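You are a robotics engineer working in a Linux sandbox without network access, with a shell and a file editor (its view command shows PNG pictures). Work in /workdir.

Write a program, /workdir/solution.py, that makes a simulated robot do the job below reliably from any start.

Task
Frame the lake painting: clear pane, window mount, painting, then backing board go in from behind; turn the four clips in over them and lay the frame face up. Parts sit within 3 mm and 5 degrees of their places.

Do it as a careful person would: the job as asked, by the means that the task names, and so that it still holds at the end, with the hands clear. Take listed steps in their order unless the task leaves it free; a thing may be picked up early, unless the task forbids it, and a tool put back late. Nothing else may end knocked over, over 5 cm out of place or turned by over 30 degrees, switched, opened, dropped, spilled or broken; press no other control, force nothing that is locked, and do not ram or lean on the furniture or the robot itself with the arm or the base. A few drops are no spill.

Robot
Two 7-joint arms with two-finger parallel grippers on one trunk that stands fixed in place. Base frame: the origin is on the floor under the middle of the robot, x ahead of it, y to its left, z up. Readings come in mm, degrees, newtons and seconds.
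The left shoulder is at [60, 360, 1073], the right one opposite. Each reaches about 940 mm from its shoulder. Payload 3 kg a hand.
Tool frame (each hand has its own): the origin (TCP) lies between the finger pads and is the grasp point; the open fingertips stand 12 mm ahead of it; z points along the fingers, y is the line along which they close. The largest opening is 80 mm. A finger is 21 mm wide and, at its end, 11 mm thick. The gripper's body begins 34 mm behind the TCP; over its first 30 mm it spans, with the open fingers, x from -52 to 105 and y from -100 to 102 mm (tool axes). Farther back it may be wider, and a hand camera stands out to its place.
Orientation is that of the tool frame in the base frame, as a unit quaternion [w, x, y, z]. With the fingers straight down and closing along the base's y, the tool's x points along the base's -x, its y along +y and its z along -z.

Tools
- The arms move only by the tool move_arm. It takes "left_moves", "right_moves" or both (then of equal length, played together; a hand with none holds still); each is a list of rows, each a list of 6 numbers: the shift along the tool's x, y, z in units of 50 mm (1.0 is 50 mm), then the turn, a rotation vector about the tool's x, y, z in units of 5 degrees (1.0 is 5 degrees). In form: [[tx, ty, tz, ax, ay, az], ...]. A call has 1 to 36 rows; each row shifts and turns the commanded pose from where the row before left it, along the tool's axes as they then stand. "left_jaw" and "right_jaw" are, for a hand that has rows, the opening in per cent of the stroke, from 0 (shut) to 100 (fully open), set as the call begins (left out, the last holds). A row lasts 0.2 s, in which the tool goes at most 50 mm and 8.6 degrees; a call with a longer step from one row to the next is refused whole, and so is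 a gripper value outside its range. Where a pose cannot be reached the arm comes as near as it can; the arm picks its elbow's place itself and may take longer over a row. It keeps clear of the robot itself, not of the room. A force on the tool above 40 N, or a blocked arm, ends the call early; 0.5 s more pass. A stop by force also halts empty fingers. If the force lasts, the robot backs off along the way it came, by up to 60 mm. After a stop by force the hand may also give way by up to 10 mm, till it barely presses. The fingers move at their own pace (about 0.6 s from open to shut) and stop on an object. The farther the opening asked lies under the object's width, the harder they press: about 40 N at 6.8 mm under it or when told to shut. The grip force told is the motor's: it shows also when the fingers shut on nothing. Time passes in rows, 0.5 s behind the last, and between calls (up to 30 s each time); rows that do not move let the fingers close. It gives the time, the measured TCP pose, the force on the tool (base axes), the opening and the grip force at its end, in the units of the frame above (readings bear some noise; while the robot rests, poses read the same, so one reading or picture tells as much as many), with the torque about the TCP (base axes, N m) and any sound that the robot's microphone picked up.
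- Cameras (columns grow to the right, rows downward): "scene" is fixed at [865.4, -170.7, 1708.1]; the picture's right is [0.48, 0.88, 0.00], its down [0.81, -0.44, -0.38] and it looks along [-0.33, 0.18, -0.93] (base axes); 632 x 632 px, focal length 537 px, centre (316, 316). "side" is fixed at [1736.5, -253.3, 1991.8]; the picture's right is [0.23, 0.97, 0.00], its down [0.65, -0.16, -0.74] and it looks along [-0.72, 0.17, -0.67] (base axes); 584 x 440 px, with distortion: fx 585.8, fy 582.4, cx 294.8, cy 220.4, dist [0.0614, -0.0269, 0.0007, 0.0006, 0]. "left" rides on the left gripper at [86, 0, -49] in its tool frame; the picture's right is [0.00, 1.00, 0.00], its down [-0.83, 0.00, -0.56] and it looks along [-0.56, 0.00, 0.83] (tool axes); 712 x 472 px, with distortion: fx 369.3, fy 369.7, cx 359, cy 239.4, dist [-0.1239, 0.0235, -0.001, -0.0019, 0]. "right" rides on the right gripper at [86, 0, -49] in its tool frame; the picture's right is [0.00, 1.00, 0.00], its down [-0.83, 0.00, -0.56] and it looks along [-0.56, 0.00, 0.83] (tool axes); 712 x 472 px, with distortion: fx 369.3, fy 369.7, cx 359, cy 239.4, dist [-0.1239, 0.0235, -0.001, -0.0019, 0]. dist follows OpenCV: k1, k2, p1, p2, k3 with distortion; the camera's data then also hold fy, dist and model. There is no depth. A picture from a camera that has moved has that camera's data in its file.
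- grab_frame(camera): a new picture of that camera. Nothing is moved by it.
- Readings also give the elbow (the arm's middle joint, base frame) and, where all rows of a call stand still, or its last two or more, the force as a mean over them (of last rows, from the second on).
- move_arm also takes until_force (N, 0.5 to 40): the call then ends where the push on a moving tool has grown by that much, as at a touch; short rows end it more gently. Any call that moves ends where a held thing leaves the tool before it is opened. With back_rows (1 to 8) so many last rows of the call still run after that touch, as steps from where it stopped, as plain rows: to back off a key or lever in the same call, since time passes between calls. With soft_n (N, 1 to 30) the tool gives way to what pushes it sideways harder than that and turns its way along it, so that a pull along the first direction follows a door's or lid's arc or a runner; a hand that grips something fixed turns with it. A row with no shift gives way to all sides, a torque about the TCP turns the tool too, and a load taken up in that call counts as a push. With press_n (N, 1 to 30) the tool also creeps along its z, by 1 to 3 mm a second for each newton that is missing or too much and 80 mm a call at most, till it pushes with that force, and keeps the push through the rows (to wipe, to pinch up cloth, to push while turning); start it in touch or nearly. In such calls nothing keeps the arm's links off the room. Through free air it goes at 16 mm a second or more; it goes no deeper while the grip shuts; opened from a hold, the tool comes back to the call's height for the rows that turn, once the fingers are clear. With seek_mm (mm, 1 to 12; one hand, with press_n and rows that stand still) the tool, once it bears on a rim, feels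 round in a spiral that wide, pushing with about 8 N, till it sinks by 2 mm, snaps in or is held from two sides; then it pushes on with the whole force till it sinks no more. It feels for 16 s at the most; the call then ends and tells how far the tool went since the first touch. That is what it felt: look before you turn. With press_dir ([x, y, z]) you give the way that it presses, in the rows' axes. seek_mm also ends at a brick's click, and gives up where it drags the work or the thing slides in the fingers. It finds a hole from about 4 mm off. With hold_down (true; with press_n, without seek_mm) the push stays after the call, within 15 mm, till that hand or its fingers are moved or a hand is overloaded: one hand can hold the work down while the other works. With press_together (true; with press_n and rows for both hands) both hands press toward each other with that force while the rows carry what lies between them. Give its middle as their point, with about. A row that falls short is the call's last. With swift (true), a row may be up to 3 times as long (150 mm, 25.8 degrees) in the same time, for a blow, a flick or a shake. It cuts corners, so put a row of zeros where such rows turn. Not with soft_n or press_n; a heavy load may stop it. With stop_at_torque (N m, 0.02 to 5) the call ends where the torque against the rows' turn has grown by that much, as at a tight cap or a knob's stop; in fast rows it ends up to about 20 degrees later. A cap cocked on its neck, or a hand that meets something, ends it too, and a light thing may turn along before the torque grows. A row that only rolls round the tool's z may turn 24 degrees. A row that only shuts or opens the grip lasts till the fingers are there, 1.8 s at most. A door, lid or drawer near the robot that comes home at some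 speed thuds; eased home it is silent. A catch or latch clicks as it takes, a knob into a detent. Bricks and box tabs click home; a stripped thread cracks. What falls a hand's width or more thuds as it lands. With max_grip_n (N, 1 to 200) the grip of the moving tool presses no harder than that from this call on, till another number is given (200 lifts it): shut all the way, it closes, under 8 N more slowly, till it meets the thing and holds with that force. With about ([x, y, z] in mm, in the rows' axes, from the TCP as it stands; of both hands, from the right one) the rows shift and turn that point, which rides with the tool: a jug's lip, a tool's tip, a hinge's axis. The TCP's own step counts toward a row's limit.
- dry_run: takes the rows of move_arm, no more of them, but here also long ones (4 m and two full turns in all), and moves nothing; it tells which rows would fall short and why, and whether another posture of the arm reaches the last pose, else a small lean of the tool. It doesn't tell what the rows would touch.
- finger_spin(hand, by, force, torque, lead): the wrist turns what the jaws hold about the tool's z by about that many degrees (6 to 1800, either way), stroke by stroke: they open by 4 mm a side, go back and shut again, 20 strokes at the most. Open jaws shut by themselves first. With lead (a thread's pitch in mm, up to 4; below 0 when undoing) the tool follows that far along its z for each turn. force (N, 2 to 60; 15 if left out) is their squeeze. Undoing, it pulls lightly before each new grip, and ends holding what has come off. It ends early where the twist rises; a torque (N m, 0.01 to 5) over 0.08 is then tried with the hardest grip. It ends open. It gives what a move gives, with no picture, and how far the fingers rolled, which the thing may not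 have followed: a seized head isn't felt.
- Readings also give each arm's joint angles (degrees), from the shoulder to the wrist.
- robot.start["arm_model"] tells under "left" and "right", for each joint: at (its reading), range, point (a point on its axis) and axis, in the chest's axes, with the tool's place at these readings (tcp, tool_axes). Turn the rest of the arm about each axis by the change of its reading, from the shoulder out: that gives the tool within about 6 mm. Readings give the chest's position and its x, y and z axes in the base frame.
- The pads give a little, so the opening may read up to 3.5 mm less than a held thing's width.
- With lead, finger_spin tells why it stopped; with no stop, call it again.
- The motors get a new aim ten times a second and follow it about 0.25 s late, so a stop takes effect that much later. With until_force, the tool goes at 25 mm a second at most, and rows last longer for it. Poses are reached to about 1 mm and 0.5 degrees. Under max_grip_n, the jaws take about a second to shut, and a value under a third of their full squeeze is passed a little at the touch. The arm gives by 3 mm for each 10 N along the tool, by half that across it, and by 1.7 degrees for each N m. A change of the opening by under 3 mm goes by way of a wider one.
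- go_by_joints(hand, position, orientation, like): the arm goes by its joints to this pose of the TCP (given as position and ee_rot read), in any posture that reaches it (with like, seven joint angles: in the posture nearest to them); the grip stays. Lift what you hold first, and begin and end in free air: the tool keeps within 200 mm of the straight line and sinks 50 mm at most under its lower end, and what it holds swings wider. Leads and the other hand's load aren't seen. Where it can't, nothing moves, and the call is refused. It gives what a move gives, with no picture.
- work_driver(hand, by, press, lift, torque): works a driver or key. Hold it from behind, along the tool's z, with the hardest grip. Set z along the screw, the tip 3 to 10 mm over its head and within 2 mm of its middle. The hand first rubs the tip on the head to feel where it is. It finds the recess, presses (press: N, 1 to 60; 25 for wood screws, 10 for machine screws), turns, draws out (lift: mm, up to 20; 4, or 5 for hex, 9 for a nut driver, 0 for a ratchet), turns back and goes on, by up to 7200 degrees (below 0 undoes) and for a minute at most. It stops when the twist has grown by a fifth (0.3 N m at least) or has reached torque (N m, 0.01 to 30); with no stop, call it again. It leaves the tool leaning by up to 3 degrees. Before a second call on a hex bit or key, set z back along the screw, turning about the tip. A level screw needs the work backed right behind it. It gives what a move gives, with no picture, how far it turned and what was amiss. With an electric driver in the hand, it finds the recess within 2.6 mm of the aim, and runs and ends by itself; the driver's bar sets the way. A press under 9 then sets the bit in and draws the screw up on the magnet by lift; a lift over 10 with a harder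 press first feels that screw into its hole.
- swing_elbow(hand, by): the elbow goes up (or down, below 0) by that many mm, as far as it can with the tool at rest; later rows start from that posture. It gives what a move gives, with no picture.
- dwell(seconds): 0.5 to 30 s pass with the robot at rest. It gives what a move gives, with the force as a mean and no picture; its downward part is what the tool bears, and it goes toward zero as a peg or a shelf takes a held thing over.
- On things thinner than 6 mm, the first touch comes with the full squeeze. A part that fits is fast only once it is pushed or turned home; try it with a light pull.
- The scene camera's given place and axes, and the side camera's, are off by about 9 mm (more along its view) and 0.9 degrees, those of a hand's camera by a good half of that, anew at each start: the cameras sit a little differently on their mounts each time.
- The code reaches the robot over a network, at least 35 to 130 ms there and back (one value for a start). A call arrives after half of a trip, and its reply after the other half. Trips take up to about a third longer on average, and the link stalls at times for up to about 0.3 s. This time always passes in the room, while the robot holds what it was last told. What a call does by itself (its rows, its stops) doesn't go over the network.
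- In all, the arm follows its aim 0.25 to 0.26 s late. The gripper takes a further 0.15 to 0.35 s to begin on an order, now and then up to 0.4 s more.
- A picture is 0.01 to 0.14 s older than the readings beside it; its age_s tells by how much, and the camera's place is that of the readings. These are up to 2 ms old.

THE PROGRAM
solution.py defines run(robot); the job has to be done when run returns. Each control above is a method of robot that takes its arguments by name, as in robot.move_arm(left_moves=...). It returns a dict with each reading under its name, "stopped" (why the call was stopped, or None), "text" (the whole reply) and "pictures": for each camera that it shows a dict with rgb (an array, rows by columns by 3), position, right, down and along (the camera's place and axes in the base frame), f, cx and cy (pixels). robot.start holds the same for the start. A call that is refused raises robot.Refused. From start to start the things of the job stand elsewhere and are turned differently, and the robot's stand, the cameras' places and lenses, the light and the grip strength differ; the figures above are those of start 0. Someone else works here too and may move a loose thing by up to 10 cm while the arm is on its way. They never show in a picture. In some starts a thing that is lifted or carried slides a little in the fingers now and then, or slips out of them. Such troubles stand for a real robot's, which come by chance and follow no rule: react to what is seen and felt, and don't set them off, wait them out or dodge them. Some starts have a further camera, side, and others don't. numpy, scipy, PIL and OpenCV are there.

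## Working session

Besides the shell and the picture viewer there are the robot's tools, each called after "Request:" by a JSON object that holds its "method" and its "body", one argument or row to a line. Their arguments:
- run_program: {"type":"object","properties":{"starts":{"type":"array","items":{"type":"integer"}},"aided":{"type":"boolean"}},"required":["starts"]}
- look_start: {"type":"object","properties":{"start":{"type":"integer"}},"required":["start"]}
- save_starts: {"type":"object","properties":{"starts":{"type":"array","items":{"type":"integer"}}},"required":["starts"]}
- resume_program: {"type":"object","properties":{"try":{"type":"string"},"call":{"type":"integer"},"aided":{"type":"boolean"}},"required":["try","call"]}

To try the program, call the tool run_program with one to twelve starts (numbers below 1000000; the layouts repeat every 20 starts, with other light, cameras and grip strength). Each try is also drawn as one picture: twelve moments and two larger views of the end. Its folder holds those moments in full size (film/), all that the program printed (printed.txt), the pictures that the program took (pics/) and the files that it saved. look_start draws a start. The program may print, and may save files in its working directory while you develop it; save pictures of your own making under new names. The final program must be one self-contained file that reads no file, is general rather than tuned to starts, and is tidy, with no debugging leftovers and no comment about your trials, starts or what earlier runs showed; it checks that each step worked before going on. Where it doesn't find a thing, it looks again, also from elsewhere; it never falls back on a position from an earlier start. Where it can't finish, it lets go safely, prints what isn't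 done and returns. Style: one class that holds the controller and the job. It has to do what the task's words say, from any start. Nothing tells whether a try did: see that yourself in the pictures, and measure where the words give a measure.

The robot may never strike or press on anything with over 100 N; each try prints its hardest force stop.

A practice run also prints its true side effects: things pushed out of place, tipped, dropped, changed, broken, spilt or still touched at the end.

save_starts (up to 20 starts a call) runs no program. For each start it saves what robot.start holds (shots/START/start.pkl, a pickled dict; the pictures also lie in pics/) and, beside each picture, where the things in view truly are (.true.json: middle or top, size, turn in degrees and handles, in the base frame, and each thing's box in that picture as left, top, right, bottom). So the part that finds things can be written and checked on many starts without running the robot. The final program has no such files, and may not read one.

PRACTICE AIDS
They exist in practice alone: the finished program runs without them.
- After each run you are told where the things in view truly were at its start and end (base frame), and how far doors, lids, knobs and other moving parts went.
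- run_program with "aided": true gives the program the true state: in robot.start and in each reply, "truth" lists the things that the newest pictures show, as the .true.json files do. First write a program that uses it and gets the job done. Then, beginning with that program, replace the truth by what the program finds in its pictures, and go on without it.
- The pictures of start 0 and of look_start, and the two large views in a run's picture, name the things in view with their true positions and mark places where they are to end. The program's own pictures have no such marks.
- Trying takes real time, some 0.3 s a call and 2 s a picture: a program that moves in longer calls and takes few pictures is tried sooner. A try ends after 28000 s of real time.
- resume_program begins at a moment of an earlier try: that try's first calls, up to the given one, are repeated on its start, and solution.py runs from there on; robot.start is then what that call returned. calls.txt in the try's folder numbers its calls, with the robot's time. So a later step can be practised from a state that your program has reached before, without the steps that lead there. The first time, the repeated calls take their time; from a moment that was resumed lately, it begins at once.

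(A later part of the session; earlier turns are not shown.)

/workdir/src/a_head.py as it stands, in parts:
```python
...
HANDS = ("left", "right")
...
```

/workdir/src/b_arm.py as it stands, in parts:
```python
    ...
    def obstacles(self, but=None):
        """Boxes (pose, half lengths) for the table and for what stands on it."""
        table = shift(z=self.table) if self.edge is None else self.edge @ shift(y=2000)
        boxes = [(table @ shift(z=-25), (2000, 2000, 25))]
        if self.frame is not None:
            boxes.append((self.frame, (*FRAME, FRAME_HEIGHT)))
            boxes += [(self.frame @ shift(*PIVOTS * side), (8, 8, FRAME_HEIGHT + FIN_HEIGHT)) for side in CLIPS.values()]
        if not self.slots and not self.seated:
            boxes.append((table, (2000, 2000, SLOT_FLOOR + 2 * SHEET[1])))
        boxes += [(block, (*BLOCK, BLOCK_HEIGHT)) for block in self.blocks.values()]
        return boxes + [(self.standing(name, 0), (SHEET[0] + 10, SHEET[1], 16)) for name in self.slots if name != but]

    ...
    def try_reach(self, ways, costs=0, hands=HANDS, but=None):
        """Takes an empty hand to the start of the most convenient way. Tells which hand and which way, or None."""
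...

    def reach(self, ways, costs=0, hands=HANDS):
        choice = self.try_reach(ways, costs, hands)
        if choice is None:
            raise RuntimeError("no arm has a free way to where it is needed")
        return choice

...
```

```bash
cd /workdir && cat src/c_see.py src/d_find.py
```

```text
    # ---- Pictures ----

    def snap(self, camera):
        """A picture, with its camera's pose and a mask of what the robot itself does not hide."""
        self.call("dwell", seconds=0.5)
        return self.view(camera, self.robot.grab_frame(camera=camera)["pictures"][camera])

    def view(self, camera, picture):
        pose = shift(*picture["position"])
        pose[:3, :3] = Rotation.from_matrix(np.transpose([picture[k] for k in ("right", "down", "along")])).as_matrix()
        view = dict(picture, camera=camera, told=pose, rgb=np.asarray(picture["rgb"], np.float32))
        view["free"] = free = np.zeros(view["rgb"].shape[:2], np.uint8)
        free[3:-3, 3:-3] = 1
        for hand in HANDS:
            if hand == camera:
                for side in (-1, 1):
                    for corners in ([(x, y, z) for x in (-13, 13) for y in (-4, 15) for z in (-10, 14)],
                                    [(x, y, z) for x in (-13, 13) for y, z in ((2, -36), (32, -36), (17, 2), (2, 2))]):
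                        corners = np.array(corners) * [1, side, 1] + [0, side * self.gap(hand) / 2, 0]
                        pixels, _ = self.project(view, place(self.tool(hand), corners))
                        cv2.fillConvexPoly(free, cv2.convexHull(pixels.astype(np.int32)), 0)
                continue
            middles, radii = self.balls(hand, self.joints(hand)[None])
            pixels, seen = self.project(view, middles[0])
            sizes = view["f"] * radii / np.linalg.norm(middles[0] - pose[:3, 3], axis=1)
            for pixel, size in zip(pixels[seen], sizes[seen]):
                cv2.circle(free, (int(pixel[0]), int(pixel[1])), int(size) + 3, 0, -1)
        return view

    def camera(self, view):
        return view["told"] @ self.mounts.get(view["camera"], np.eye(4))

    def project(self, view, points):
        local = place(inverse(self.camera(view)), points)
        depth = np.maximum(local[..., 2], 1)
        x, y = np.clip(local[..., 0] / depth, -3, 3), np.clip(local[..., 1] / depth, -3, 3)
        k1, k2, p1, p2, k3 = view.get("dist", np.zeros(5))
        r2 = x * x + y * y
        radial = 1 + r2 * (k1 + r2 * (k2 + r2 * k3))
        column = view["f"] * (x * radial + 2 * p1 * x * y + p2 * (r2 + 2 * x * x)) + view["cx"]
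        row = view.get("fy", view["f"]) * (y * radial + p1 * (r2 + 2 * y * y) + 2 * p2 * x * y) + view["cy"]
        return np.stack([column, row], -1), (local[..., 2] > 1) & (r2 < 3)

    def sample(self, view, points):
        """Colours at a two-dimensional array of points, and which of them are in sight."""
        pixels, seen = self.project(view, points)
        pixels = pixels.astype(np.float32)
        colours = cv2.remap(view["rgb"], pixels, None, cv2.INTER_LINEAR)
        return colours, seen & (cv2.remap(view["free"], pixels, None, cv2.INTER_NEAREST) > 0)

    def flatten(self, view, pose, half, pitch):
        """The picture as it lies on a pose's x-y plane; columns follow x and rows follow y."""
        x, y = np.meshgrid(*(np.arange(-int(h / pitch), int(h / pitch) + 1) * pitch for h in half))
        return self.sample(view, place(pose, np.dstack([x, y, np.zeros_like(x)])))

    def grey(self, colours):
        """The table's colour, taken from the less red ones of some colours."""
        ratio = (colours[:, 0] + 2) / (colours[:, 2] + 2)
        return np.median(colours[ratio <= np.percentile(ratio, 45)], 0) + 2

    def woodiness(self, colours, seen):
        """How much redder than the table's grey each colour is, in units of the table's brightness."""
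        grey = self.grey(colours[seen])
        return (colours[..., 0] - grey[0] / grey[2] * colours[..., 2]) / (grey[1] + 3)

    def search(self, view, pose, half, reach, angles, pitch, wood=None):
        """The pose, in the given one's plane, of the rectangle that shows best, and its score from 0 to 1.

        With wood (low, high) its inside has to be woodier than its outside; without, any kind of edge counts.
        """
        span = np.hypot(*half) + reach + 6 * pitch
        colours, seen = self.flatten(view, pose, (span, span), pitch)
        if seen.mean() < 0.05:
            return pose, 0.0
        if wood:
            image = np.clip((self.woodiness(colours, seen) - wood[0]) / (wood[1] - wood[0]), 0, 1).astype(np.float32)
        else:
            image = np.log(colours + 15)
        centre, steps, width = len(seen) // 2, int(reach / pitch), 2 if wood else 1
        seen = cv2.erode(seen.astype(np.uint8), np.ones((2 * width + 1,) * 2))
        window = np.arange(-steps, steps + 1) + centre
        outside = np.hypot(*np.meshgrid(window - centre, window - centre)) > steps
        best = (0.0, pose)
        for angle in angles:
            warp = cv2.getRotationMatrix2D((centre, centre), float(angle), 1)
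            turned = cv2.warpAffine(image, warp, seen.shape)
            visible = cv2.warpAffine(seen, warp, seen.shape, flags=cv2.INTER_NEAREST)
            score = np.zeros(outside.shape)
            for axis in (0, 1):
                across, mask = (turned, visible) if axis else (turned.swapaxes(0, 1), visible.T)
                slope = np.roll(across, -width, 0) - np.roll(across, width, 0)
                slope = cv2.blur(slope * (mask if wood else mask[..., None]), (int(16 / pitch) | 1, 2 * width - 1))
                if not wood:
                    slope = cv2.blur(np.sqrt(cv2.transform(slope * slope, np.ones((1, 3)))), (1, 3))
                    slope = slope / (slope + 0.12)
                for side in (-1, 1):
                    proof = np.clip(-side * slope, 0, 0.7) / 0.7 if wood else slope
                    proof = cv2.blur(proof[window + side * round(half[axis] / pitch)], (int(2 * half[1 - axis] / pitch) | 1, 1))
                    proof = np.sqrt(np.maximum(proof[:, window], 0))
                    score += (proof if axis else proof.T) / 4
            score[outside] = 0
            row, column = np.unravel_index(score.argmax(), score.shape)
            if score[row, column] > best[0]:
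                best = (score[row, column], pose @ turn("z", angle) @ shift((column - steps) * pitch, (row - steps) * pitch))
        return best[1], best[0]

    def trace(self, view, pose, half, span, depth=None):
        """Points on a rectangle's edges in its own plane: rows of axis, side, place along, offset outwards, weight.

        With a depth it is the top of a wooden thing that high, whose flanks may show; else it is a sheet.
        """
        eye = place(inverse(pose), self.camera(view)[:3, 3])
        offsets = np.arange(-span - 4, span + 4.1, 0.2)
        sides = []
        for axis, side in itertools.product((0, 1), (-1, 1)):
            flank = depth * max(0, side * eye[axis] - half[axis]) / (eye[2] + depth) if depth else 0
            pieces = int(half[1 - axis] / 7)
            along = np.linspace(3 - half[1 - axis], half[1 - axis] - 3, pieces * 10)
            points = np.zeros((len(along), len(offsets), 3))
            points[..., axis] = side * (half[axis] + flank + offsets)
            points[..., 1 - axis] = along[:, None]
            colours, seen = self.sample(view, place(pose, points))
            sides += [(axis, side, along[k:k + 10].mean(), 0.4 if flank > 0.7 else 1, colours[k:k + 10].mean(0))
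                      for k in range(0, len(along), 10) if seen[k:k + 10].all()]
        if len(sides) < 6:
            return np.zeros((0, 5))
        profiles = np.array([entry[4] for entry in sides])
        pixel = np.linalg.norm(eye) / view["f"] / 0.2
        if depth:
            wood = self.woodiness(profiles, np.ones(profiles.shape[:2], bool))
            strength = -gaussian_filter1d(wood, 0.9 * pixel, axis=1, order=1) * pixel / 0.022
        else:
            slope = gaussian_filter1d(np.log(profiles + 15), 0.5 * pixel, axis=1, order=1) * pixel
            strength = gaussian_filter1d(np.linalg.norm(slope, axis=2), 1.2 * pixel, axis=1) / 0.02
        peaks = np.where(abs(offsets) <= span, strength, 0).argmax(1)
        height = strength[np.arange(len(peaks)), peaks]
        clear = (height > 1) & (abs(offsets[peaks]) < span - 0.3)
        return np.array([(axis, side, along, offsets[peak], weight * good)
                         for (axis, side, along, weight, _), peak, good in zip(sides, peaks, clear)])

    def fit(self, view, pose, half, spans, depth=None):
        """Refines a rectangle's pose. Gives the pose, the edge points that agree with it, and their share."""
        size = 1.0
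        for span in spans:
            measured, seeming = pose, half * size
            edges = self.trace(view, pose, seeming, span, depth)
            axis, side, along, offset, weight = edges.T
            if weight.sum() < 5:
                return pose, np.zeros((0, 6)), 0.0
            extent = seeming[axis.astype(int)]
            lever = np.where(axis == 0, -along, along) * side / 100
            terms = np.column_stack([side * (axis == 0), side * (axis == 1), lever, extent / 100])
            rest, scale = offset, 1.5 * span
            for _ in range(14):
                trust = weight / (1 + (rest / scale) ** 2) ** 2
                normal = terms.T @ (terms * trust[:, None]) + np.diag([0.01, 0.01, 0.01, 0.1])
                change = np.linalg.solve(normal, terms.T @ (offset * trust))
                rest, scale = offset - terms @ change, max(0.8, 0.75 * scale)
            pose = pose @ shift(*change[:2]) @ turn("z", np.degrees(change[2] / 100))
            size = np.clip(size + change[3] / 100, 0.93, 1.07)
        agree = (weight > 0) & (abs(rest) < 1.2)
        across = side * (extent + offset)
        points = np.column_stack([np.where(axis == 0, across, along), np.where(axis == 1, across, along), 0 * along])
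        found = np.column_stack([place(measured, points), axis, side, weight])[agree]
        both_ways = min(np.count_nonzero(found[:, 3] == k) for k in (0, 1)) >= 2
        return pose, found, agree.mean() * both_ways

    # ---- Finding the things ----

    def viewpoints(self, spot, eyes, pan=0):
        """Tool poses, and their costs, that show a spot from places in its axes; the first place is preferred."""
        ways, costs = [], []
        for (rank, eye), roll in itertools.product(enumerate(eyes), ROLLS):
            camera = shift(*eye)
            camera[:3, :3] = Rotation.align_vectors([eye], [UP])[0].as_matrix()
            ways.append([spot @ camera @ turn("z", roll) @ turn("x", 176) @ turn("y", pan) @ inverse(CAMERA)])
            costs.append(8.0 * rank)
        return ways, np.array(costs)

    def aim(self, hand, spot, eyes, shunned=(), pan=0):
        """A picture of a spot, with the camera rolled otherwise than in the shunned ways if that can be."""
        ways, costs = self.viewpoints(spot, eyes, pan)
        rolls = np.resize(ROLLS, len(ways))
        costs += sum(60 * np.maximum(0, np.cos(np.radians(rolls - roll))) ** 2 for roll in shunned)
        index = self.reach(ways, costs, [hand])[1]
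        self.open_wide(hand)
        return dict(self.snap(hand), roll=rolls[index])

    def overhead(self, hand, spot, height):
        """Places above a spot, and from there on more and more towards the hand's shoulder."""
        towards = place(inverse(spot), self.arms[hand]["points"][0]) * [1, 1, 0]
        towards /= np.linalg.norm(towards)
        return [towards * distance + UP * height for distance in (0, 50, 110, 190)]

    def hide(self, view, corners):
        pixels, _ = self.project(view, corners)
        cv2.fillConvexPoly(view["free"], cv2.convexHull(pixels.astype(np.int32)), 0)

    def sight_frame(self, view, guess, reach=130):
        """The frame's pose near a guess and points on its edges, or None."""
        top, _ = self.search(view, guess @ shift(z=FRAME_HEIGHT), FRAME, reach, range(-90, 90, 3), 3, (0.1, 0.4))
        top, edges, share = self.fit(view, top, FRAME, (7, 4, 2.5), FRAME_HEIGHT)
        self.note("frame", view["camera"], top[:3, 3], round(yaw(top), 2), len(edges), round(share, 2), show=(view, top, FRAME, edges))  # DEV
        return (top @ shift(z=-FRAME_HEIGHT), edges) if share > 0.6 else None

    def sight_block(self, view, guess, reach=130):
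        """A block's pose near a guess, and whether its edges bear that out; None if nothing like it shows."""
        view = dict(view, free=view["free"].copy())
        self.hide(view, place(self.frame, box(*(FRAME + 4), FRAME_HEIGHT)))
        top, score = self.search(view, guess @ shift(z=BLOCK_HEIGHT), BLOCK, reach, range(-90, 90, 3), 3, (0.55, 0.95))
        fitted, edges, share = self.fit(view, top, BLOCK, (7, 4, 2.5), BLOCK_HEIGHT)
        self.note("block", view["camera"], fitted[:3, 3], round(yaw(fitted), 2), round(score, 2), len(edges), round(share, 2), show=(view, fitted, BLOCK, edges))  # DEV
        if score < 0.2:
            return None
        block = (fitted if share > 0.55 else top) @ shift(z=-BLOCK_HEIGHT)
        return block @ turn("z", 180 * (block[:3, 1] @ self.frame[:3, 1] < 0)), share > 0.55

    def survey(self):
        """Finds the frame roughly: through the fixed camera, or else from high up through the hands'."""
        ahead = shift(600, 0, self.table) @ turn("z", -90)
        for hand in ("scene", *HANDS):
            for idle in HANDS:
                self.retire(idle)
            view = self.snap(hand) if hand == "scene" else self.aim(hand, ahead, self.overhead(hand, ahead, 560))
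            found = self.sight_frame(view, ahead, 450)
            if found:
                self.frame = found[0]
                return
        raise RuntimeError("the frame is nowhere to be seen")

    def find_frame(self, hand, eyes=None, shunned=(), pan=0):
        """Measures the frame's pose from close by. Gives the picture, with the points on the frame's edges."""
        self.retire(OTHER[hand])
        for attempt in range(4):
            spot = self.frame @ shift(z=FRAME_HEIGHT)
            view = self.aim(hand, spot, eyes or self.overhead(hand, spot, 250 + 40 * attempt), shunned, pan)
            found = self.sight_frame(view, self.frame)
            if found:
                moved = apart(found[0], self.frame)[0]
                self.frame, view["edges"] = found
                if moved < 45:
                    return view
            else:
                self.survey()
        raise RuntimeError("the frame cannot be made out from close by")

    def adjust(self, hand, views, height_known):
        """Fits the camera's mount and the frame's pose to several pictures. Tells how well they agree, in mm."""
        edges = np.vstack([view["edges"] for view in views])
        axis, side, weight = edges[:, 3].astype(int), edges[:, 4], edges[:, 5]
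        told = np.concatenate([[view["told"]] * len(view["edges"]) for view in views])
        rays = np.vstack([place(inverse(self.camera(view)), view["edges"][:, :3]) for view in views])

        def unpack(values):
            return shift(*values[:3]) @ turn("xyz", values[3:6]), self.frame @ shift(*values[6:9]) @ turn("z", values[9])

        def misses(values):
            mount, frame = unpack(values)
            cameras = inverse(frame) @ told @ mount
            eyes, ways = cameras[:, :3, 3], (cameras[:, :3, :3] @ rays[..., None])[..., 0]
            points = eyes + ways * ((FRAME_HEIGHT - eyes[:, 2]) / ways[:, 2])[:, None]
            outwards = side * points[np.arange(len(points)), axis] - FRAME[axis] - values[10]
            beliefs = np.r_[values[:3] / 20, values[3:6] / 2, values[8] * (20 if height_known else 0.01), values[10] * 3]
            return np.r_[outwards * weight, beliefs]

        result = least_squares(misses, np.zeros(11), loss="soft_l1", f_scale=0.4)
        self.mounts[hand], self.frame = unpack(result.x)
        self.table = self.frame[2, 3]
        self.note("adjust", hand, result.x, self.frame[:3, 3], yaw(self.frame), np.percentile(abs(result.fun[:len(edges)]), [50, 85]))  # DEV
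        return np.percentile(abs(result.fun[:len(edges)]), 85)

    def calibrate(self, hand):
        """Learns how the hand's camera really sits, from pictures of the frame taken all round."""
        stations = (((0, 0, 400), 0), ((-110, 0, 290), 24), ((110, 0, 290), -24), ((0, -90, 300), 26), ((0, 0, 280), -24))
        for _ in range(3):
            views = []
            for eye, pan in stations:
                eyes = [np.add(eye, offset) for offset in self.overhead(hand, self.frame, 0)]
                views.append(self.find_frame(hand, eyes, [view["roll"] for view in views], pan))
            if self.adjust(hand, views, False) < 1.5 and self.refit(hand, views, False) < 0.7:
                return views, self.frame
            self.mounts[hand] = np.eye(4)
        raise RuntimeError(f"the {hand} camera's pictures do not agree")

    def refit(self, hand, views, height_known):
        for view in views:
            view["edges"] = self.fit(view, self.frame @ shift(z=FRAME_HEIGHT), FRAME, (2.5,), FRAME_HEIGHT)[1]
        return self.adjust(hand, views, height_known)

    def find_block(self, hand):
        """Measures the pose of the block on the hand's side of the frame."""
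        self.retire(OTHER[hand])
        beside = self.frame @ shift(-250 if hand == "left" else 250)
        guess, height = self.blocks.get(hand, beside), 340 if hand in self.blocks else 460
        for attempt in range(6):
            spot = guess @ shift(0, 15, BLOCK_HEIGHT)
            found = self.sight_block(self.aim(hand, spot, self.overhead(hand, spot, height)), guess, height / 2.5)
            if found is None:
                guess, height = beside @ shift(*self.random.uniform(-100, 100, 2)), 520
            elif found[1] and height < 400 and apart(found[0], guess)[0] < 25:
                self.blocks[hand] = found[0]
                return
            else:
                guess, height = found[0], 340 - 10 * attempt
        raise RuntimeError(f"no block is to be seen to the {hand} of the frame")

    def likeness(self, view, hand, side):
        """How much the top of what stands in a slot looks like each of the sheets. The pane shows as nothing."""
        block = self.blocks[hand]
        around, seen = self.flatten(view, block @ shift(y=-30), (130, 60), 3)
        grey = self.grey(around[seen])
        top = block @ shift(0, side * SLOT, SLOT_FLOOR) @ turn("x", 90 - SLOT_LEAN) @ shift(y=2 * SHEET[1])
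        rim, field = (colours[seen] / grey for colours, seen in
                      (self.flatten(view, top @ shift(y=-depth), (60, half), 2) for depth, half in ((10, 4), (24, 8))))
        if min(len(rim), len(field)) < 50:
            return np.zeros(4)
        sky = np.mean(field[:, 2] > 1.15 * field[:, 0])
        red, green, blue = np.median(rim, 0)
        plain = np.mean(abs(np.log(rim / (red, green, blue) + 1e-3)).max(1) < 0.15)
        brown, card = plain * (red > 1.8 * blue), plain * (1.05 < red / blue < 1.8) * min(1, green / 1.3)
        self.note("likeness", hand, side, np.median(rim, 0), np.median(field, 0), card, sky, brown)  # DEV
        return np.array([0.3, card * (1 - sky), min(1, 2 * sky), brown]) * (1.1 if side > 0 else 1)

    def find_sheets(self):
        """Finds the two blocks, and which sheet stands in which slot."""
        slots = list(itertools.product(HANDS[::-1], (-1, 1)))
        eyes = [(0, -190, 210), (-90, -170, 220), (90, -170, 220), (0, -130, 260)]
        for attempt in range(3):
            scores = []
            for hand in HANDS[::-1]:
                self.find_block(hand)
                view = self.aim(hand, self.blocks[hand] @ shift(z=90), eyes[attempt:])
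                self.note("front", hand, show=(view, self.blocks[hand] @ shift(z=22), BLOCK, np.zeros((0, 3))))  # DEV
                scores += [self.likeness(view, hand, side) for side in (-1, 1)]
            scores = np.array(scores)
            order = max(itertools.permutations(range(4)), key=lambda order: scores[order, range(4)].sum())
            if scores[order, range(4)].min() > 0.25:
                self.slots = {name: slots[index] for name, index in zip(SHEETS, order)}
                self.note("slots", self.slots)  # DEV
                return
        raise RuntimeError("the four sheets cannot be told apart")

    def probe(self, spots, hands=HANDS):
        """Feels with shut fingers how far the surface lies above each spot of the frame."""
        spots = place(self.frame, spots)
        leans = [(0, 0), (-20, 0), (20, 0), (0, 15), (0, -15), (-32, 0)]
        stances = [fingers_down(spin) @ turn("yx", lean) for spin in range(0, 360, 30) for lean in leans]
        tips = [place(stance, box(10.5, TIP_THICKNESS, TIP))[:, 2].min() for stance in stances]
        ways = [[shift(*spot + UP * (height - tip)) @ stance for spot in spots for height in (30, 0, 30)]
                for stance, tip in zip(stances, tips)]
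        ways = [[shift(z=40) @ way[0], *way] for way in ways]
        hand, index = self.reach(ways, [350 * (1 - stance[2, 2] ** 2) for stance in stances], hands)
        heights = []
        for touching in ways[index][2::3]:
            self.go(hand, shift(z=30) @ touching, jaw=0)
            felt = self.feel(hand, shift(z=-5) @ touching, 3.5, 2.5)
            heights.append(self.tool(hand)[2, 3] - touching[2, 3] if felt else -np.inf)
            self.note("probe", hand, index % 6, heights[-1], self.readings[hand + "_contact_force"])  # DEV
            self.go(hand, shift(z=30) @ touching)
        self.lift(hand, 40)
        return np.array(heights)

    def take_bearings(self):
        """Finds the frame, the sheets, the table's height and how the cameras sit."""
        self.survey()
        calibrations = {hand: self.calibrate(hand) for hand in HANDS}
        self.find_sheets()
        for _ in range(3):
            rise = self.probe([(-35, -PIVOTS[1], FRAME_HEIGHT)])[0]
            if abs(rise) < 3:
                break
            self.find_frame("left")
        else:
            raise RuntimeError("the frame is not felt where it is seen")
        table, latest = self.table + rise, self.frame
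        for hand, (views, frame) in calibrations.items():
            self.frame = shift(z=table - frame[2, 3]) @ frame
            self.refit(hand, views, True)
        self.table, self.frame = table, shift(z=table - latest[2, 3]) @ latest
        self.blocks = {hand: shift(z=table - block[2, 3]) @ block for hand, block in self.blocks.items()}
```

```bash
cd /workdir && cat src/e_sheets.py src/f_clips.py
```

```text
    # ---- Laying the sheets in ----

    def floor(self):
        """The height above the table on which the next sheet comes to lie."""
        return REBATE_FLOOR + sum(SHEETS[name] for name in self.seated)

    def leaning(self, y, z, slope=SLOPE):
        """The pose of a sheet that leans towards the robot, face down, with its foot at a place over the frame."""
        return self.frame @ shift(0, y, z) @ turn("x", 180 - slope) @ shift(y=SHEET[1])

    def pinch(self, offset, tilt, flip, inset=0.0, aside=0.0):
        """The tool's pose from the middle of an edge that it grips; y points out of the thing and z across it."""
        return shift(offset, -inset, -aside) @ turn("z", tilt) @ turn("x", 90) @ turn("z", flip)

    def cradle(self, hinge, length, angle, pitch, pinch):
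        """The tool's pose at the near edge of a thing that stands at an angle on its far edge."""
        return hinge @ turn("x", -angle) @ shift(y=-length) @ turn("x", 180 + angle - pitch) @ pinch

    def ramp(self, offset, tilt, flip):
        """The way on which the lower finger lets a leaning sheet down, and then slips out from under it."""
        hinge = self.frame @ shift(0, REBATE[1], self.floor())
        last = np.degrees(np.arcsin((FRAME_HEIGHT + 12.5 - self.floor()) / (2 * SHEET[1])))
        way = [self.cradle(hinge, 2 * SHEET[1], SLOPE - 2 + k * (last + 2 - SLOPE), SLOPE,
                           self.pinch(offset, tilt * (1 - k), flip, 3 - 11 * k, 12)) for k in np.linspace(0, 1, 7)]
        return way + [shift(*self.frame[:3, :3] @ step) @ way[-1] for step in ((0, -9, 2), (0, -20, 60))]

    def carries(self, name):
        """Ways for a sheet from its slot to above the frame that keep clear of the others, the lowest first."""
        lifted = shift(z=36) @ self.standing(name, 0)
        hover = self.leaning(25, 45)
        outline = np.array([(x, y, 0) for x in np.linspace(-1, 1, 19) for y in np.linspace(-1, 1, 7)]) * [*SHEET, 0]
        for forward, height in ((0, 0), (25, 0), (50, 0), (80, 0), (0, 115)):
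            out = shift(z=height) @ lifted @ shift(z=forward)
            across = place(inverse(self.frame), out[:3, 3])[1]
            for y in (25, min(25, across), min(25, across) - 40):
                way = [lifted, out, self.leaning(y, 45 + height, 70), hover]
                points = np.array([place(pose, outline) for pose in filled([way], 10, 5)[0]])
                if self.room(points, 0, self.obstacles(name)).min() > 7:
                    yield way
                    break

    def approach(self, name):
        """Brings a hand over a standing sheet, turned so that it can do all the rest. Gives hand, grip and carry."""
        upright = self.standing(name, 0)
        grips = [(offset, tilt, flip) for offset in (-34, 34) for flip in (0, 180) for tilt in (0, -13, 13, -26, 26)]
        costs = [abs(tilt) + 12 * (offset * (90 - flip) > 0) for offset, tilt, flip in grips]
        for carry in self.carries(name):
            ways = []
            for grip in grips:
                hold = shift(y=SHEET[1]) @ self.pinch(*grip, BITE)
                sheets = [shift(z=60) @ upright, upright, *carry, self.leaning(REBATE[1], self.floor())]
                ways.append([sheet @ hold for sheet in sheets] + self.ramp(*grip)[3::3])
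            fitting = [i for i, way in enumerate(ways)
                       if self.room(place(way[1], HAND_BALLS[:, :3]), HAND_BALLS[:, 3], [(upright, (*SHEET, 2))]) > 4]
            choice = self.try_reach([ways[i] for i in fitting], [costs[i] for i in fitting], but=name)
            if choice:
                return choice[0], grips[fitting[choice[1]]], carry
        raise RuntimeError(f"no hand can take the {name} to the frame")

    def holds(self, hand, least=0.35, most=4.5):
        return least < self.gap(hand) < most

    def still_stands(self, view, side):
        """Whether a block's edges show where they are expected."""
        for name in self.slots:
            if name != "clear pane":
                self.hide(view, place(self.standing(name) @ shift(z=-2), box(*SHEET + 2, 4)))
        top = self.blocks[side] @ shift(z=BLOCK_HEIGHT)
        fitted, edges, share = self.fit(view, top, BLOCK, (4, 2.5), BLOCK_HEIGHT)
        self.note("stands", apart(fitted, top), len(edges), share, show=(view, fitted, BLOCK, edges))  # DEV
        return share > 0.6 and max(apart(fitted, top)) < 3

    def pick(self, name):
        """Grips a standing sheet by its top edge, once its block is seen to stand where it stood."""
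        side = self.slots[name][0]
        for _ in range(5):
            hand, grip, carry = self.approach(name)
            self.grip(hand, 50)
            if not self.still_stands(self.snap(hand), side):
                self.lift(hand, 60)
                self.find_block(side)
                continue
            gripping = self.standing(name, 0) @ shift(y=SHEET[1]) @ self.pinch(*grip, BITE)
            self.go(hand, shift(z=25) @ gripping, jaw=32)
            if not self.feel(hand, gripping, 4, 5):
                self.home_in(hand, gripping, within=(0.8, 0.8, 0.8))
                self.grip(hand, 0)
                self.note("picked", name, hand, grip, self.gap(hand), self.readings[hand + "_grasp_force"])  # DEV
                if self.holds(hand):
                    return hand, grip, carry, inverse(self.standing(name, 0)) @ gripping
                self.grip(hand, 32)
            self.lift(hand, 100)
            self.find_block(side)
        raise RuntimeError(f"the {name} cannot be gripped")

    def watch(self, hand, hold, reach):
        """Measures the frame and the held sheet in one picture of the other hand. Gives the true hold, or None."""
        view = self.snap(OTHER[hand])
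        sheet = self.tool(hand) @ inverse(hold)
        background = dict(view, free=view["free"].copy())
        self.hide(background, place(sheet, box(*SHEET + 6, 0)))
        found = self.sight_frame(background, self.frame)
        rough, score = self.search(view, sheet, SHEET, reach, np.arange(-reach / 2, reach / 2 + 0.1), 1)
        seen, edges, share = self.fit(view, rough, SHEET, (3, 2))
        self.note("sheet", (inverse(sheet) @ seen)[:2, 3], yaw(inverse(sheet) @ seen), score, len(edges), share, show=(view, seen, SHEET, edges))  # DEV
        if found:
            self.frame = found[0]
        return inverse(seen) @ self.tool(hand) if found and share > 0.5 else None

    def observe(self, hand):
        """Brings a hand's camera to where it sees the frame and the back of the sheet that leans over it."""
        side = -1 if hand == "left" else 1
        eyes = [(0, 80, 270), (0, 130, 260), (60 * side, 80, 270), (0, 80, 340), (60 * side, 60, 340),
                (130 * side, 70, 290), (130 * side, 30, 380), (200 * side, 30, 330)]
        self.reach(*self.viewpoints(self.frame @ shift(0, 15, 40), eyes), [hand])
        self.open_wide(hand)

    def lower_in(self, hand, hold, name):
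        """Stands the held sheet's foot in the rebate, against the far wall. Tells whether that went smoothly."""
        slope, half = np.radians(SLOPE), SHEETS[name] / 2
        y, z = REBATE[1] - half * np.sin(slope), self.floor() + half * np.cos(slope) + 1
        foot = place(inverse(hold), (0, -SHEET[1], 0))
        above, down = (self.leaning(y - 10, height) @ hold for height in (FRAME_HEIGHT + 3, z))
        self.home_in(hand, above, foot, (0.4, 1.5, 1.0))
        if self.feel(hand, down, 2.5, 2) and self.tool(hand)[2, 3] > down[2, 3] + 1.8:
            return False
        self.home_in(hand, down, foot, (0.7, 2.0, 0.7))
        self.move(hand, self.leaning(y + 0.6, z) @ hold, step=3)
        self.home_in(hand, self.leaning(y + 0.6, z) @ hold, foot, (1.0, 0.6, 1.0))
        return self.holds(hand)

    def insert(self, name):
        """Takes a sheet from its slot and lays it into the frame."""
        hand, grip, carry, hold = self.pick(name)
        self.go(hand, carry[0] @ hold, step=12)
        self.go(hand, *(sheet @ hold for sheet in carry[1:]), step=25, angle=5)
        self.observe(OTHER[hand])
        for _ in range(5):
            seen = self.watch(hand, hold, 24)
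            if seen is not None:
                hold = seen
                self.go(hand, self.leaning(REBATE[1] - 11, FRAME_HEIGHT + 5) @ hold, step=10)
                seen = self.watch(hand, hold, 6)
                if seen is not None and self.lower_in(hand, seen, name):
                    break
            self.go(hand, self.leaning(25, 45) @ hold, step=10)
        else:
            raise RuntimeError(f"the {name} does not go into the rebate")
        ramp = self.ramp(*grip)
        self.grip(hand, 8)
        self.move(hand, ramp[0], jaw=24)
        self.move(hand, *ramp[1:-2], step=6)
        self.move(hand, ramp[-2], step=1.5)
        self.move(hand, ramp[-1])
        del self.slots[name]
        self.retire(OTHER[hand])
        top = self.floor() + SHEETS[name]
        self.seated.append(name)
        self.probe([(-68, -42, top), (68, 42, top)], [hand])

    # ---- The clips ----

    def clip(self, name, angle=0.0):
        """A clip's pose on its pivot, x along its tongue, when that is an angle short of pointing inwards."""
        x, y = CLIPS[name]
        return self.frame @ shift(*PIVOTS * (x, y), FRAME_HEIGHT) @ turn("z", np.degrees(np.arctan2(-y, -x)) - angle)

    def clip_angle(self, view, name):
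        """How far a clip still has to turn, by where its brass tongue shows; None if it does not show."""
        angles = np.arange(-180, 180, 1.0)
        spots = [(x, y, 1) for y in (-2.5, -1, 1, 2.5, -7, -5.5, 5.5, 7) for x in np.arange(10, 15.1)]
        colours, seen = self.sample(view, np.array([place(self.clip(name, angle), spots) for angle in angles]))
        brass = (colours @ (-1, 2, -1)) / (colours.sum(-1) + 20)
        contrast = gaussian_filter1d(brass[:, :24].mean(1) - brass[:, 24:].mean(1), 4, mode="wrap") * seen.all(1)
        self.note("clip", name, angles[contrast.argmax()], float(contrast.max()), seen.mean())  # DEV
        return angles[contrast.argmax()] if contrast.max() > 0.03 and seen.mean() > 0.95 else None

    def read_clips(self, hand):
        """Measures the frame's pose and the angles of its clips."""
        angles, rolls = {}, []
        for _ in range(4):
            view = self.find_frame(hand, shunned=rolls)
            rolls.append(view["roll"])
            for name in CLIPS:
                if angles.get(name) is None:
                    angles[name] = self.clip_angle(view, name)
            if None not in angles.values():
                return angles
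        raise RuntimeError("not all the clips can be seen")

    def lead_clip(self, poses):
        """Grips a clip by its fin and leads it through some poses. Gives the hand, or None if none can."""
        grips = list(itertools.product((0, 180), (0, -12, 12, -24, 24), (0, -5, 5)))
        ways = []
        for flip, tilt, lean in grips:
            stance = fingers_down(flip) @ turn("yx", (tilt, lean))
            tip = place(stance, box(10.5, TIP_THICKNESS + 8, TIP))[:, 2].min()
            way = [pose @ shift(z=3.2 - tip) @ stance for pose in poses]
            ways.append([shift(z=45) @ way[0], *way, shift(z=45) @ way[-1]])
        choice = self.try_reach(ways, [1.5 * abs(tilt) + 5 * abs(lean) for _, tilt, lean in grips])
        if choice is None:
            return None
        hand, way = choice[0], ways[choice[1]]
        self.go(hand, shift(z=12) @ way[1], jaw=17)
        if not self.feel(hand, way[1], 4, 3):
            self.home_in(hand, way[1], within=(0.5, 0.5, 0.6))
            self.grip(hand, 0, max_grip_n=14)
            self.note("fin", hand, grips[choice[1]], self.gap(hand))  # DEV
            if self.holds(hand, 1.5, 6):
                self.move(hand, *way[2:-1], step=10, angle=6)
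            self.grip(hand, 13, max_grip_n=200)
        self.lift(hand, 45)
        return hand

    def turn_clips(self):
        """Turns the clips in one by one, until all four are seen to point inwards."""
        hand = "left"
        for _ in range(10):
            angles = {name: angle for name, angle in self.read_clips(hand).items() if abs(angle) > 7}
            if not angles:
                self.clips_turned = True
                return
            for name, angle in angles.items():
                used = self.lead_clip([self.clip(name, angle * k) for k in np.linspace(1, 0, 5)])
                if used:
                    break
            else:
                used = self.pull_to_edge(hand)
            hand = used
        raise RuntimeError("the clips do not all turn in")
```

```bash
cd /workdir && cat src/g_flip.py dev/x1.py dev/build.sh dev/rec.py dev/off.py tmp/t3.py tmp/t4.py
```

```text
    # ---- Turning the frame over ----

    def find_edge(self, hand):
        """Finds the table's near edge as the line where its grey gives way to the wooden floor."""
        rolls = []
        for _ in range(3):
            spot = self.frame @ shift(y=-80)
            view = self.aim(hand, spot, [np.add(eye, (0, 50, 0)) for eye in self.overhead(hand, spot, 380)], rolls)
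            rolls.append(view["roll"])
            self.hide(view, place(self.frame, box(*FRAME + 3, FRAME_HEIGHT)))
            for block in self.blocks.values():
                self.hide(view, place(block, box(*BLOCK + 3, BLOCK_HEIGHT)))
            best = (0.0, None)
            for angle in np.arange(-30, 30.1, 0.5):
                area = self.frame @ turn("z", angle) @ shift(y=-150)
                colours, seen = self.flatten(view, area, (180, 150), 1.5)
                wood = cv2.blur(self.woodiness(colours, seen), (5, 1))
                steps = np.clip(wood[:-4] - wood[4:], 0, 0.25) * (seen[:-4] & seen[4:] & (wood[4:] < 0.15))
                scores = gaussian_filter1d(steps.mean(1), 1.5) / 0.25
                if scores.max() > best[0]:
                    best = (scores.max(), area @ shift(y=1.5 * (scores.argmax() + 2) - 150))
            self.note("edge", best[0], (inverse(self.frame) @ best[1])[1, 3], yaw(best[1]), show=(view, best[1], (180, 0), np.zeros((0, 3))))  # DEV
            if best[0] > 0.2:
                self.edge = best[1]
                return
        raise RuntimeError("the table's edge cannot be seen")

    def overhang(self):
        """How far the middle of the frame's near side stands out over the table's edge."""
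        return -place(inverse(self.edge) @ self.frame, (0, -FRAME[1], 0))[1]

    def pull_to_edge(self, hand):
        """Draws the frame by its near clip till it stands out over the table's edge. Gives the hand that did it."""
        if self.edge is None:
            self.find_edge(hand)
        fin = self.clip("near", self.read_clips(hand)["near"])
        pull = shift(*self.frame[:3, 1] * (self.overhang() - OVERHANG))
        hand = self.lead_clip([fin, pull @ fin])
        if hand is None:
            raise RuntimeError("no hand can draw the frame to the table's edge")
        self.frame = pull @ self.frame
        return hand

    def flip_way(self, offset, flip, pitch, spin, depth):
        """The legs of the way that scoops the frame up, spins it while it hangs and lets it down face up.

        Beside them, the frame's pose when it lies again, under its middle.
        """
        length, half = 2 * FRAME[1], FRAME_HEIGHT / 2
        hinge = self.frame @ shift(y=FRAME[1])
        scoop = [self.cradle(hinge, length, 0, pitch, self.pinch(offset, 0, flip, inset, 28)) for inset in (-45, 5.5)]
        scoop += [self.cradle(hinge, length, pitch * k, pitch, self.pinch(offset, 0, flip, 5.5, 25 + (half - 25) * k))
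                  for k in np.linspace(0, 1, 6)]
        grip = self.pinch(offset, 0, flip, 5.5, half)
        rear = [self.cradle(hinge, length, angle, angle, grip) for angle in np.linspace(pitch, 62, 6)]

        lying = self.frame @ shift(y=self.overhang() + 42)
        lying = lying @ turn("z", yaw(inverse(lying) @ self.edge))
        axis = lying @ shift(y=depth - 42 - FRAME[1])
        hang = [axis @ turn("z", spin * k) @ self.cradle(shift(0, -half, 35), length, 90, 90, grip)
                for k in np.linspace(0, 1, 13)]

        toe = PIVOTS[1] + 8
        hinge, span, flip = lying @ shift(y=toe), toe + FRAME[1], 180 - flip
        def on_toe(angle, pitch, inset, aside):
            raised = turn("x", -angle) @ shift(z=FIN_HEIGHT) @ turn("x", angle)
            return self.cradle(hinge @ raised, span, angle, pitch, self.pinch(-offset, 0, flip, inset, aside))
        land = [on_toe(angle, angle, 5.5, half) for angle in np.linspace(58, pitch, 6)]
        end = max(40, pitch)
        leave = [on_toe(pitch + (1.3 - pitch) * k, pitch + (end - pitch) * k, 5.5 - 13.5 * k ** 2, 18)
                 for k in np.linspace(0, 1, 9)]
        leave += [shift(*lying[:3, :3] @ step) @ leave[-1] for step in ((0, -10, 1), (0, -30, 60))]
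        return scoop, rear, [shift(z=30) @ rear[-1], *hang, shift(z=22) @ land[0]], land, leave, lying

    def flip(self):
        """Turns the frame over once."""
        options = list(itertools.product((-20, 20), (0, 180), (30, 42), (-180, 180), (140, 80)))
        plans = [self.flip_way(*option) for option in options]
        ways = [[*scoop[:2], scoop[-1], rear[-1], *swing[1::3], land[0], land[-1], leave[-3], leave[-1]]
                for scoop, rear, swing, land, leave, _ in plans]
        hand, index = self.reach(ways, [pitch - depth / 6 for _, _, pitch, _, depth in options])
        scoop, rear, swing, land, leave, lying = plans[index]
        self.note("flip", hand, options[index], self.overhang())  # DEV
        self.grip(hand, 50)
        self.home_in(hand, scoop[0], within=(1, 1, 1))
        top = self.frame @ shift(z=FRAME_HEIGHT); view = self.snap(hand); f, e, s = self.fit(view, top, FRAME, (4, 2.5), FRAME_HEIGHT); self.note("check", apart(f, top), s, show=(view, f, FRAME, e))  # DEV
        if self.feel(hand, scoop[1], 4, 5):
            self.move(hand, scoop[0])
            return hand
        self.home_in(hand, scoop[1], within=(1, 0.6, 1))
        self.go(hand, *scoop[2:], step=8)
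        self.grip(hand, 0)
        self.note("frame gripped", self.gap(hand), self.readings[hand + "_grasp_force"], self.readings[hand + "_contact_force"])  # DEV
        if not self.holds(hand, FRAME_HEIGHT - 4, FRAME_HEIGHT + 2):
            self.grip(hand, 50)
            self.move(hand, *scoop[::-1], step=8)
            return hand
        self.go(hand, *rear, step=12, angle=4)
        self.go(hand, *swing, step=20, angle=6)
        self.note("swung", self.gap(hand), self.force(hand), self.readings[hand + "_torque"]); self.snap("side")  # DEV
        self.feel(hand, shift(z=-12) @ land[0], 2, 2)
        lower = shift(z=self.tool(hand)[2, 3] - land[0][2, 3])
        self.note("landed", lower[2, 3])  # DEV
        self.go(hand, *land, step=12, angle=4)
        self.note("down", self.gap(hand), self.force(hand), self.readings[hand + "_torque"]); self.snap("side")  # DEV
        self.grip(hand, 24)
        self.move(hand, leave[0], jaw=36)
        self.snap("side")  # DEV
        self.move(hand, *leave[1:-2], step=6)
        self.snap("side")  # DEV
        self.move(hand, leave[-2], step=2)
        self.move(hand, leave[-1])
        self.frame = lying
        return hand

    def shows_painting(self, view):
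        """Whether the painting's blue sky shows in the frame's window."""
        around, seen = self.flatten(view, self.frame, (FRAME[0] + 40, FRAME[1] + 40), 4)
        window, inside = self.flatten(view, self.frame @ shift(z=FRAME_HEIGHT), (60, 38), 2)
        window = window[inside] / self.grey(around[seen])
        self.note("blue", np.mean(window[:, 2] > 1.08 * window[:, 0]), np.mean(window[:, 0] > 1.8 * window[:, 2]))  # DEV
        return np.mean(window[:, 2] > 1.08 * window[:, 0]) > 0.08

    def turn_over(self):
        """Lays the frame face up, and looks whether it does lie so."""
        hand = "left"
        if self.edge is None:
            self.find_edge(hand)
        for _ in range(8):
            if self.shows_painting(self.find_frame(hand)):
                self.face_up = True
                return
            hand = self.flip() if abs(self.overhang() - OVERHANG) < 5 else self.pull_to_edge(hand)
        raise RuntimeError("the frame does not come to lie face up")


def run(robot):
    F = Framer(robot)
    F.take_bearings()
    for name in SHEETS: F.insert(name)
    F.turn_clips()
    F.turn_over()
#!/bin/bash
# build.sh dev [extra.py] | final
cd /workdir
if [ "$1" = final ]; then cat src/[a-z]_*.py | grep -v '# DEV$' > solution.py
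else cat src/[a-z]_*.py $2 dev/rec.py > solution.py; fi
python3 -m py_compile solution.py && wc -l solution.py


# ---------------- development recorder (not part of the final program) ----------------
import pickle as _pickle, time as _time, traceback as _traceback
np.set_printoptions(precision=2, suppress=True, linewidth=200)
_LOG, _NOTES, _SHOWS = [], [], []


def _note(self, *a, show=None):
    line = f"[{len(_LOG)} t={self.readings.get('clock', 0):.0f}] " + " ".join(f"{x:.2f}" if isinstance(x, float) else str(x) for x in a)
    if show is not None:
        line += f" #{len(_SHOWS)}"
        view, pose, half, edges = show
        k = 1.5
        im = view['rgb'][..., ::-1] * (0.6 + 0.4 * view['free'][..., None])
        im = cv2.resize(im.astype(np.uint8), None, fx=k, fy=k, interpolation=cv2.INTER_CUBIC)
        c = np.array([(-1, -1), (1, -1), (1, 1), (-1, 1)]) * half
        for P, col, r in ((place(pose, np.c_[c, np.zeros(4)]), (0, 0, 255), 40), (np.asarray(edges)[:, :3], (0, 255, 0), 20)):
            if len(P):
                px, ok = self.project(view, P)
                for p in px[ok]:
                    cv2.circle(im, tuple(np.round(((p + .5) * k - .5) * 16).astype(int).tolist()), r, col, -1, cv2.LINE_AA, 4)
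        cv2.putText(im, f"#{len(_SHOWS)} call {len(_LOG)} {a[0]}", (5, 25), 0, 0.9, (0, 255, 255), 2)
        _SHOWS.append(cv2.imencode('.jpg', im, [1, 90])[1])
    _NOTES.append(line)


Framer.note = _note


class _Rec:
    def __init__(s, robot):
        s.r, s.start, s.Refused = robot, robot.start, robot.Refused

    def __getattr__(s, name):
        f = getattr(s.r, name)

        def g(**kw):
            try:
                o = f(**kw)
            except s.r.Refused as e:
                _LOG.append((name, kw, str(e)))
                _NOTES.append(f"[{len(_LOG)}] REFUSED {name} {str(e)[:200]}")
                raise
            _LOG.append((name, kw, o))
            if o.get('stopped'):
                _NOTES.append(f"[{len(_LOG)}]    stop {name}: {str(o['stopped'])[:110]}")
            return o
        return g


_run = run


def run(robot):
    try:
        _run(_Rec(robot))
    except Exception:
        _NOTES.append(_traceback.format_exc())
        print(_NOTES[-1][-600:])
    finally:
        _pickle.dump(dict(start=dict(robot.start), log=_LOG), open('rec.pkl', 'wb'))
        _pickle.dump(_SHOWS, open('shows.pkl', 'wb'))
        open('notes.txt', 'w').write("\n".join(_NOTES) + "\n")
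import sys, pickle, types, numpy as np, cv2, glob, json, os, time
sys.path.insert(0, 'dev')
from show import montage
np.set_printoptions(precision=2, suppress=True, linewidth=170)
src = ''.join(open(f).read() for f in sorted(glob.glob('src/[a-z]_*.py')))
exec(compile(src, 'built', 'exec'))
def framer(start):
    return Framer(types.SimpleNamespace(start=start))
def draw(F, view, im, pose, half, col=(0, 255, 0)):
    c = np.array([(-1, -1), (1, -1), (1, 1), (-1, 1), (-1, -1)]) * half
    P = np.vstack([np.linspace(c[i], c[i + 1], 12) for i in range(4)])
    px, ok = F.project(view, place(pose, np.c_[P, np.zeros(len(P))]))
    k = im.shape[1] / view['rgb'].shape[1]
    for p in px[ok]: cv2.circle(im, tuple(np.round(((p + .5) * k - .5) * 16).astype(int).tolist()), 16, col, -1, cv2.LINE_AA, 4)
def canvas(view, k=1):
    im = view['rgb'][..., ::-1] * (0.6 + 0.4 * view['free'][..., None])
    return cv2.resize(im.astype(np.uint8), None, fx=k, fy=k, interpolation=cv2.INTER_CUBIC)

Framer.note = lambda self, *a, show=None: print(*a) if VERBOSE else None
VERBOSE = True
def rdir(n): return glob.glob('runs/%03d_start%s' % (int(str(n).split('.')[0]), (str(n).split('.') + ['*'])[1]))[0]
def rec(n): return pickle.load(open(rdir(n) + '/rec.pkl', 'rb'))

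def views(n):
    R = rec(n); F = framer(R['start']); V = []
    for k, (name, kw, o) in enumerate(R['log']):
        if isinstance(o, str): continue
        if name == 'grab_frame':
            v = F.view(kw['camera'], o['pictures'][kw['camera']]); v.update(call=k + 1, truth=o.get('truth'), readings=dict(F.readings)); V.append(v)
        elif name != 'dry_run': F.readings.update(o)
    return F, V
def why(F, hand, way, but=None):
    W = filled([way], 30, 20)[0]; q, sp = F.solve(hand, np.array([W[0]] * 7), F.seeds(hand))
    for i in range(7):
        if sp[i] < 0: continue
        p = q[i:i + 1]; out = f'{hand} {p[0].round().astype(int)} '
        for k, w in enumerate(W):
            p2, s = F.solve(hand, w[None], p, 8); c = F.clearance(hand, p2, k > 0, but)
            if s[0] < 3 or c[0] < 3 or abs(p2 - p).max() > 70:
                m, r = F.balls(hand, p2); d = [F.room(m[:, j:j + 1], r[j:j + 1], F.obstacles(but))[0] for j in range(len(r) - 2)]
                out += f'dies {k}/{len(W)} spare {s[0]:.0f} clear {c[0]:.0f} ball {np.argmin(d)} {min(d):.0f} q {p2[0].round().astype(int)}'; break
            p = p2
        print(out)
exec(open('dev/off.py').read())
F,V=views(12); F.frame=shift(565.2,-118.2,760)@turn('z',-46.05)
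F.mounts['left']=shift(-1.28,3.47,-9.29)@turn('xyz',(.13,-.61,-.08))
for v in V[1:6]:
    F.frame=F.sight_frame(v,F.frame)[0]
    for c in CLIPS: F.clip_angle(v,c)
F.blocks={'left':shift(391.2,52,760)@turn('z',-30.1),'right':shift(746.1,-257,760)@turn('z',-12.2)}
F.aim=lambda *a: dict(V[1],roll=0)
t=time.time();F.find_edge('left');print(time.time()-t)
p=place(inverse(F.camera(V[1])@turn('x',4)),F.camera(V[1])[:3,3]+F.camera(V[1])[:3,2]*100); print('target in tilted cam (176)', place(inverse(turn('x',176)),(0,0,-100)))
L={'0':(672.6,24.6,-45,-45,136),'1':(781,1.5,-92.3,-90,140),'13':(565.2,-118.2,-46.05,-45,-(inverse(F.frame)@F.edge)[1,3]),'16':(518,42,-88,-90,108),'2':(547,-94,-45,-45,160),'7':(566,22,-37,-45,170)}
F.seated=list(SHEETS); F.blocks={}
for h,y in(('left',521),('right',-521)):
    q,_=F.solve(h,[shift(459,y,1130)@fingers_down()],F.seeds(h)[1]); F.readings[h+'_joint angles']=q[0]
F.retire=lambda h:None; F.travel=lambda h,p,q:print(q.round()) or True; F.in_reach=lambda *a:True
def stop(*a,**k): raise KeyError
F.grip=stop
for n,(x,y,a,ea,d) in L.items():
    F.frame=shift(x,y,760)@turn('z',a); F.edge=F.frame@turn('z',ea-a)@shift(y=-d); F.frame=F.frame@shift(y=F.overhang()-27)
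    t=time.time()
    try: F.flip()
    except KeyError: print(n,'ok',time.time()-t)
    except RuntimeError as e: print(n,e)
exec(open('dev/off.py').read())
F=framer(pickle.load(open('shots/0/start.pkl','rb'))); F.seated=list(SHEETS)
for h,y in(('left',521),('right',-521)):
    q,_=F.solve(h,[shift(459,y,1130)@fingers_down()],F.seeds(h)[1]); F.readings[h+'_joint angles']=q[0]
x,y,a,ea,d=672.6,24.6,-45,-45,136
F.frame=shift(x,y,760)@turn('z',a); F.edge=F.frame@turn('z',ea-a)@shift(y=-d); F.frame=F.frame@shift(y=F.overhang()-27)
for h in HANDS:
  for opt in [(20,0,30,180,140),(20,180,30,-180,140),(20,180,42,180,140)]:
    scoop, rear, swing, land, leave, _=F.flip_way(*opt); print(opt)
    why(F,h,[*scoop[:2], scoop[-1], rear[-1], *swing[1::3], land[0], land[-1], leave[-3], leave[-1]])
```

```bash
cd /workdir && python3 - <<'E'
import re
p='src/b_arm.py'; s=open(p).read()
s=s.replace('''        if self.frame is not None:
            boxes.append((self.frame,''','''        if self.frame is not None and but != "frame":
            boxes.append((self.frame,''')
s=s.replace('''    def reach(self, ways, costs=0, hands=HANDS):
        choice = self.try_reach(ways, costs, hands)''','''    def reach(self, ways, costs=0, hands=HANDS, but=None):
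        choice = self.try_reach(ways, costs, hands, but)''')
open(p,'w').write(s)
p='src/g_flip.py'; s=open(p).read()
s=s.replace('''for _, _, pitch, _, depth in options])''','''for _, _, pitch, _, depth in options], but="frame")''')
open(p,'w').write(s)
E
python3 tmp/t3.py 2>&1 | tail -30
```

```text
clip right 88.0 0.12849570260954757 1.0
clip far 89.0 0.14822340016139549 1.0
clip left 86.0 0.0901028889594633 1.0
edge 0.80989003 -104.98400799142107 -45.08877442541764
1.0818555355072021
target in tilted cam (176) [ 0.   -6.98 99.76]
reach 32 [('left', 24, 27), ('left', 8, 27), ('left', 8, 28), ('left', 24, 28), ('left', 8, 31)]
[ 59.  58.  -2.  77. -58.  77.  44.]
flip left (20, 180, 30, -180, 140) 26.999999999999915
0 ok 1.3122947216033936
reach 32 [('left', 27, 61), ('right', 1, 61), ('right', 1, 62), ('left', 27, 62), ('right', 1, 63)]
[  53.   38.  -13.  114. -123.   34.   68.]
flip left (20, 180, 30, 180, 80) 26.93420721680441
1 ok 1.4720122814178467
reach 32 [('left', 8, 27), ('left', 2, 28), ('left', 2, 31), ('left', 8, 33), ('left', 8, 34)]
[ 69.  64.   2.  65. -54.  89.  45.]
flip left (-20, 180, 30, -180, 140) 26.99217540796097
13 ok 1.278721570968628
reach 32 [('right', 18, 54), ('right', 18, 55), ('left', 14, 59), ('right', 0, 61), ('right', 19, 63)]
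[  39.   25.   25.  142. -112.   63.   70.]
flip right (20, 0, 30, 180, 140) 26.969753328914223
16 ok 1.2828574180603027
reach 32 [('left', 8, 37), ('left', 8, 37), ('left', 2, 37), ('left', 8, 38), ('left', 12, 39)]
[ 66.  66.  15.  62. -61.  98.  50.]
flip left (-20, 180, 30, -180, 140) 27.0
2 ok 1.1481292247772217
reach 32 [('left', 8, 26), ('left', 24, 26), ('left', 8, 28), ('left', 24, 29), ('left', 18, 30)]
[ 67.  54.   3.  82. -49.  89.  55.]
flip left (-20, 180, 30, -180, 140) 25.90582819605332
7 ok 1.3046619892120361
```

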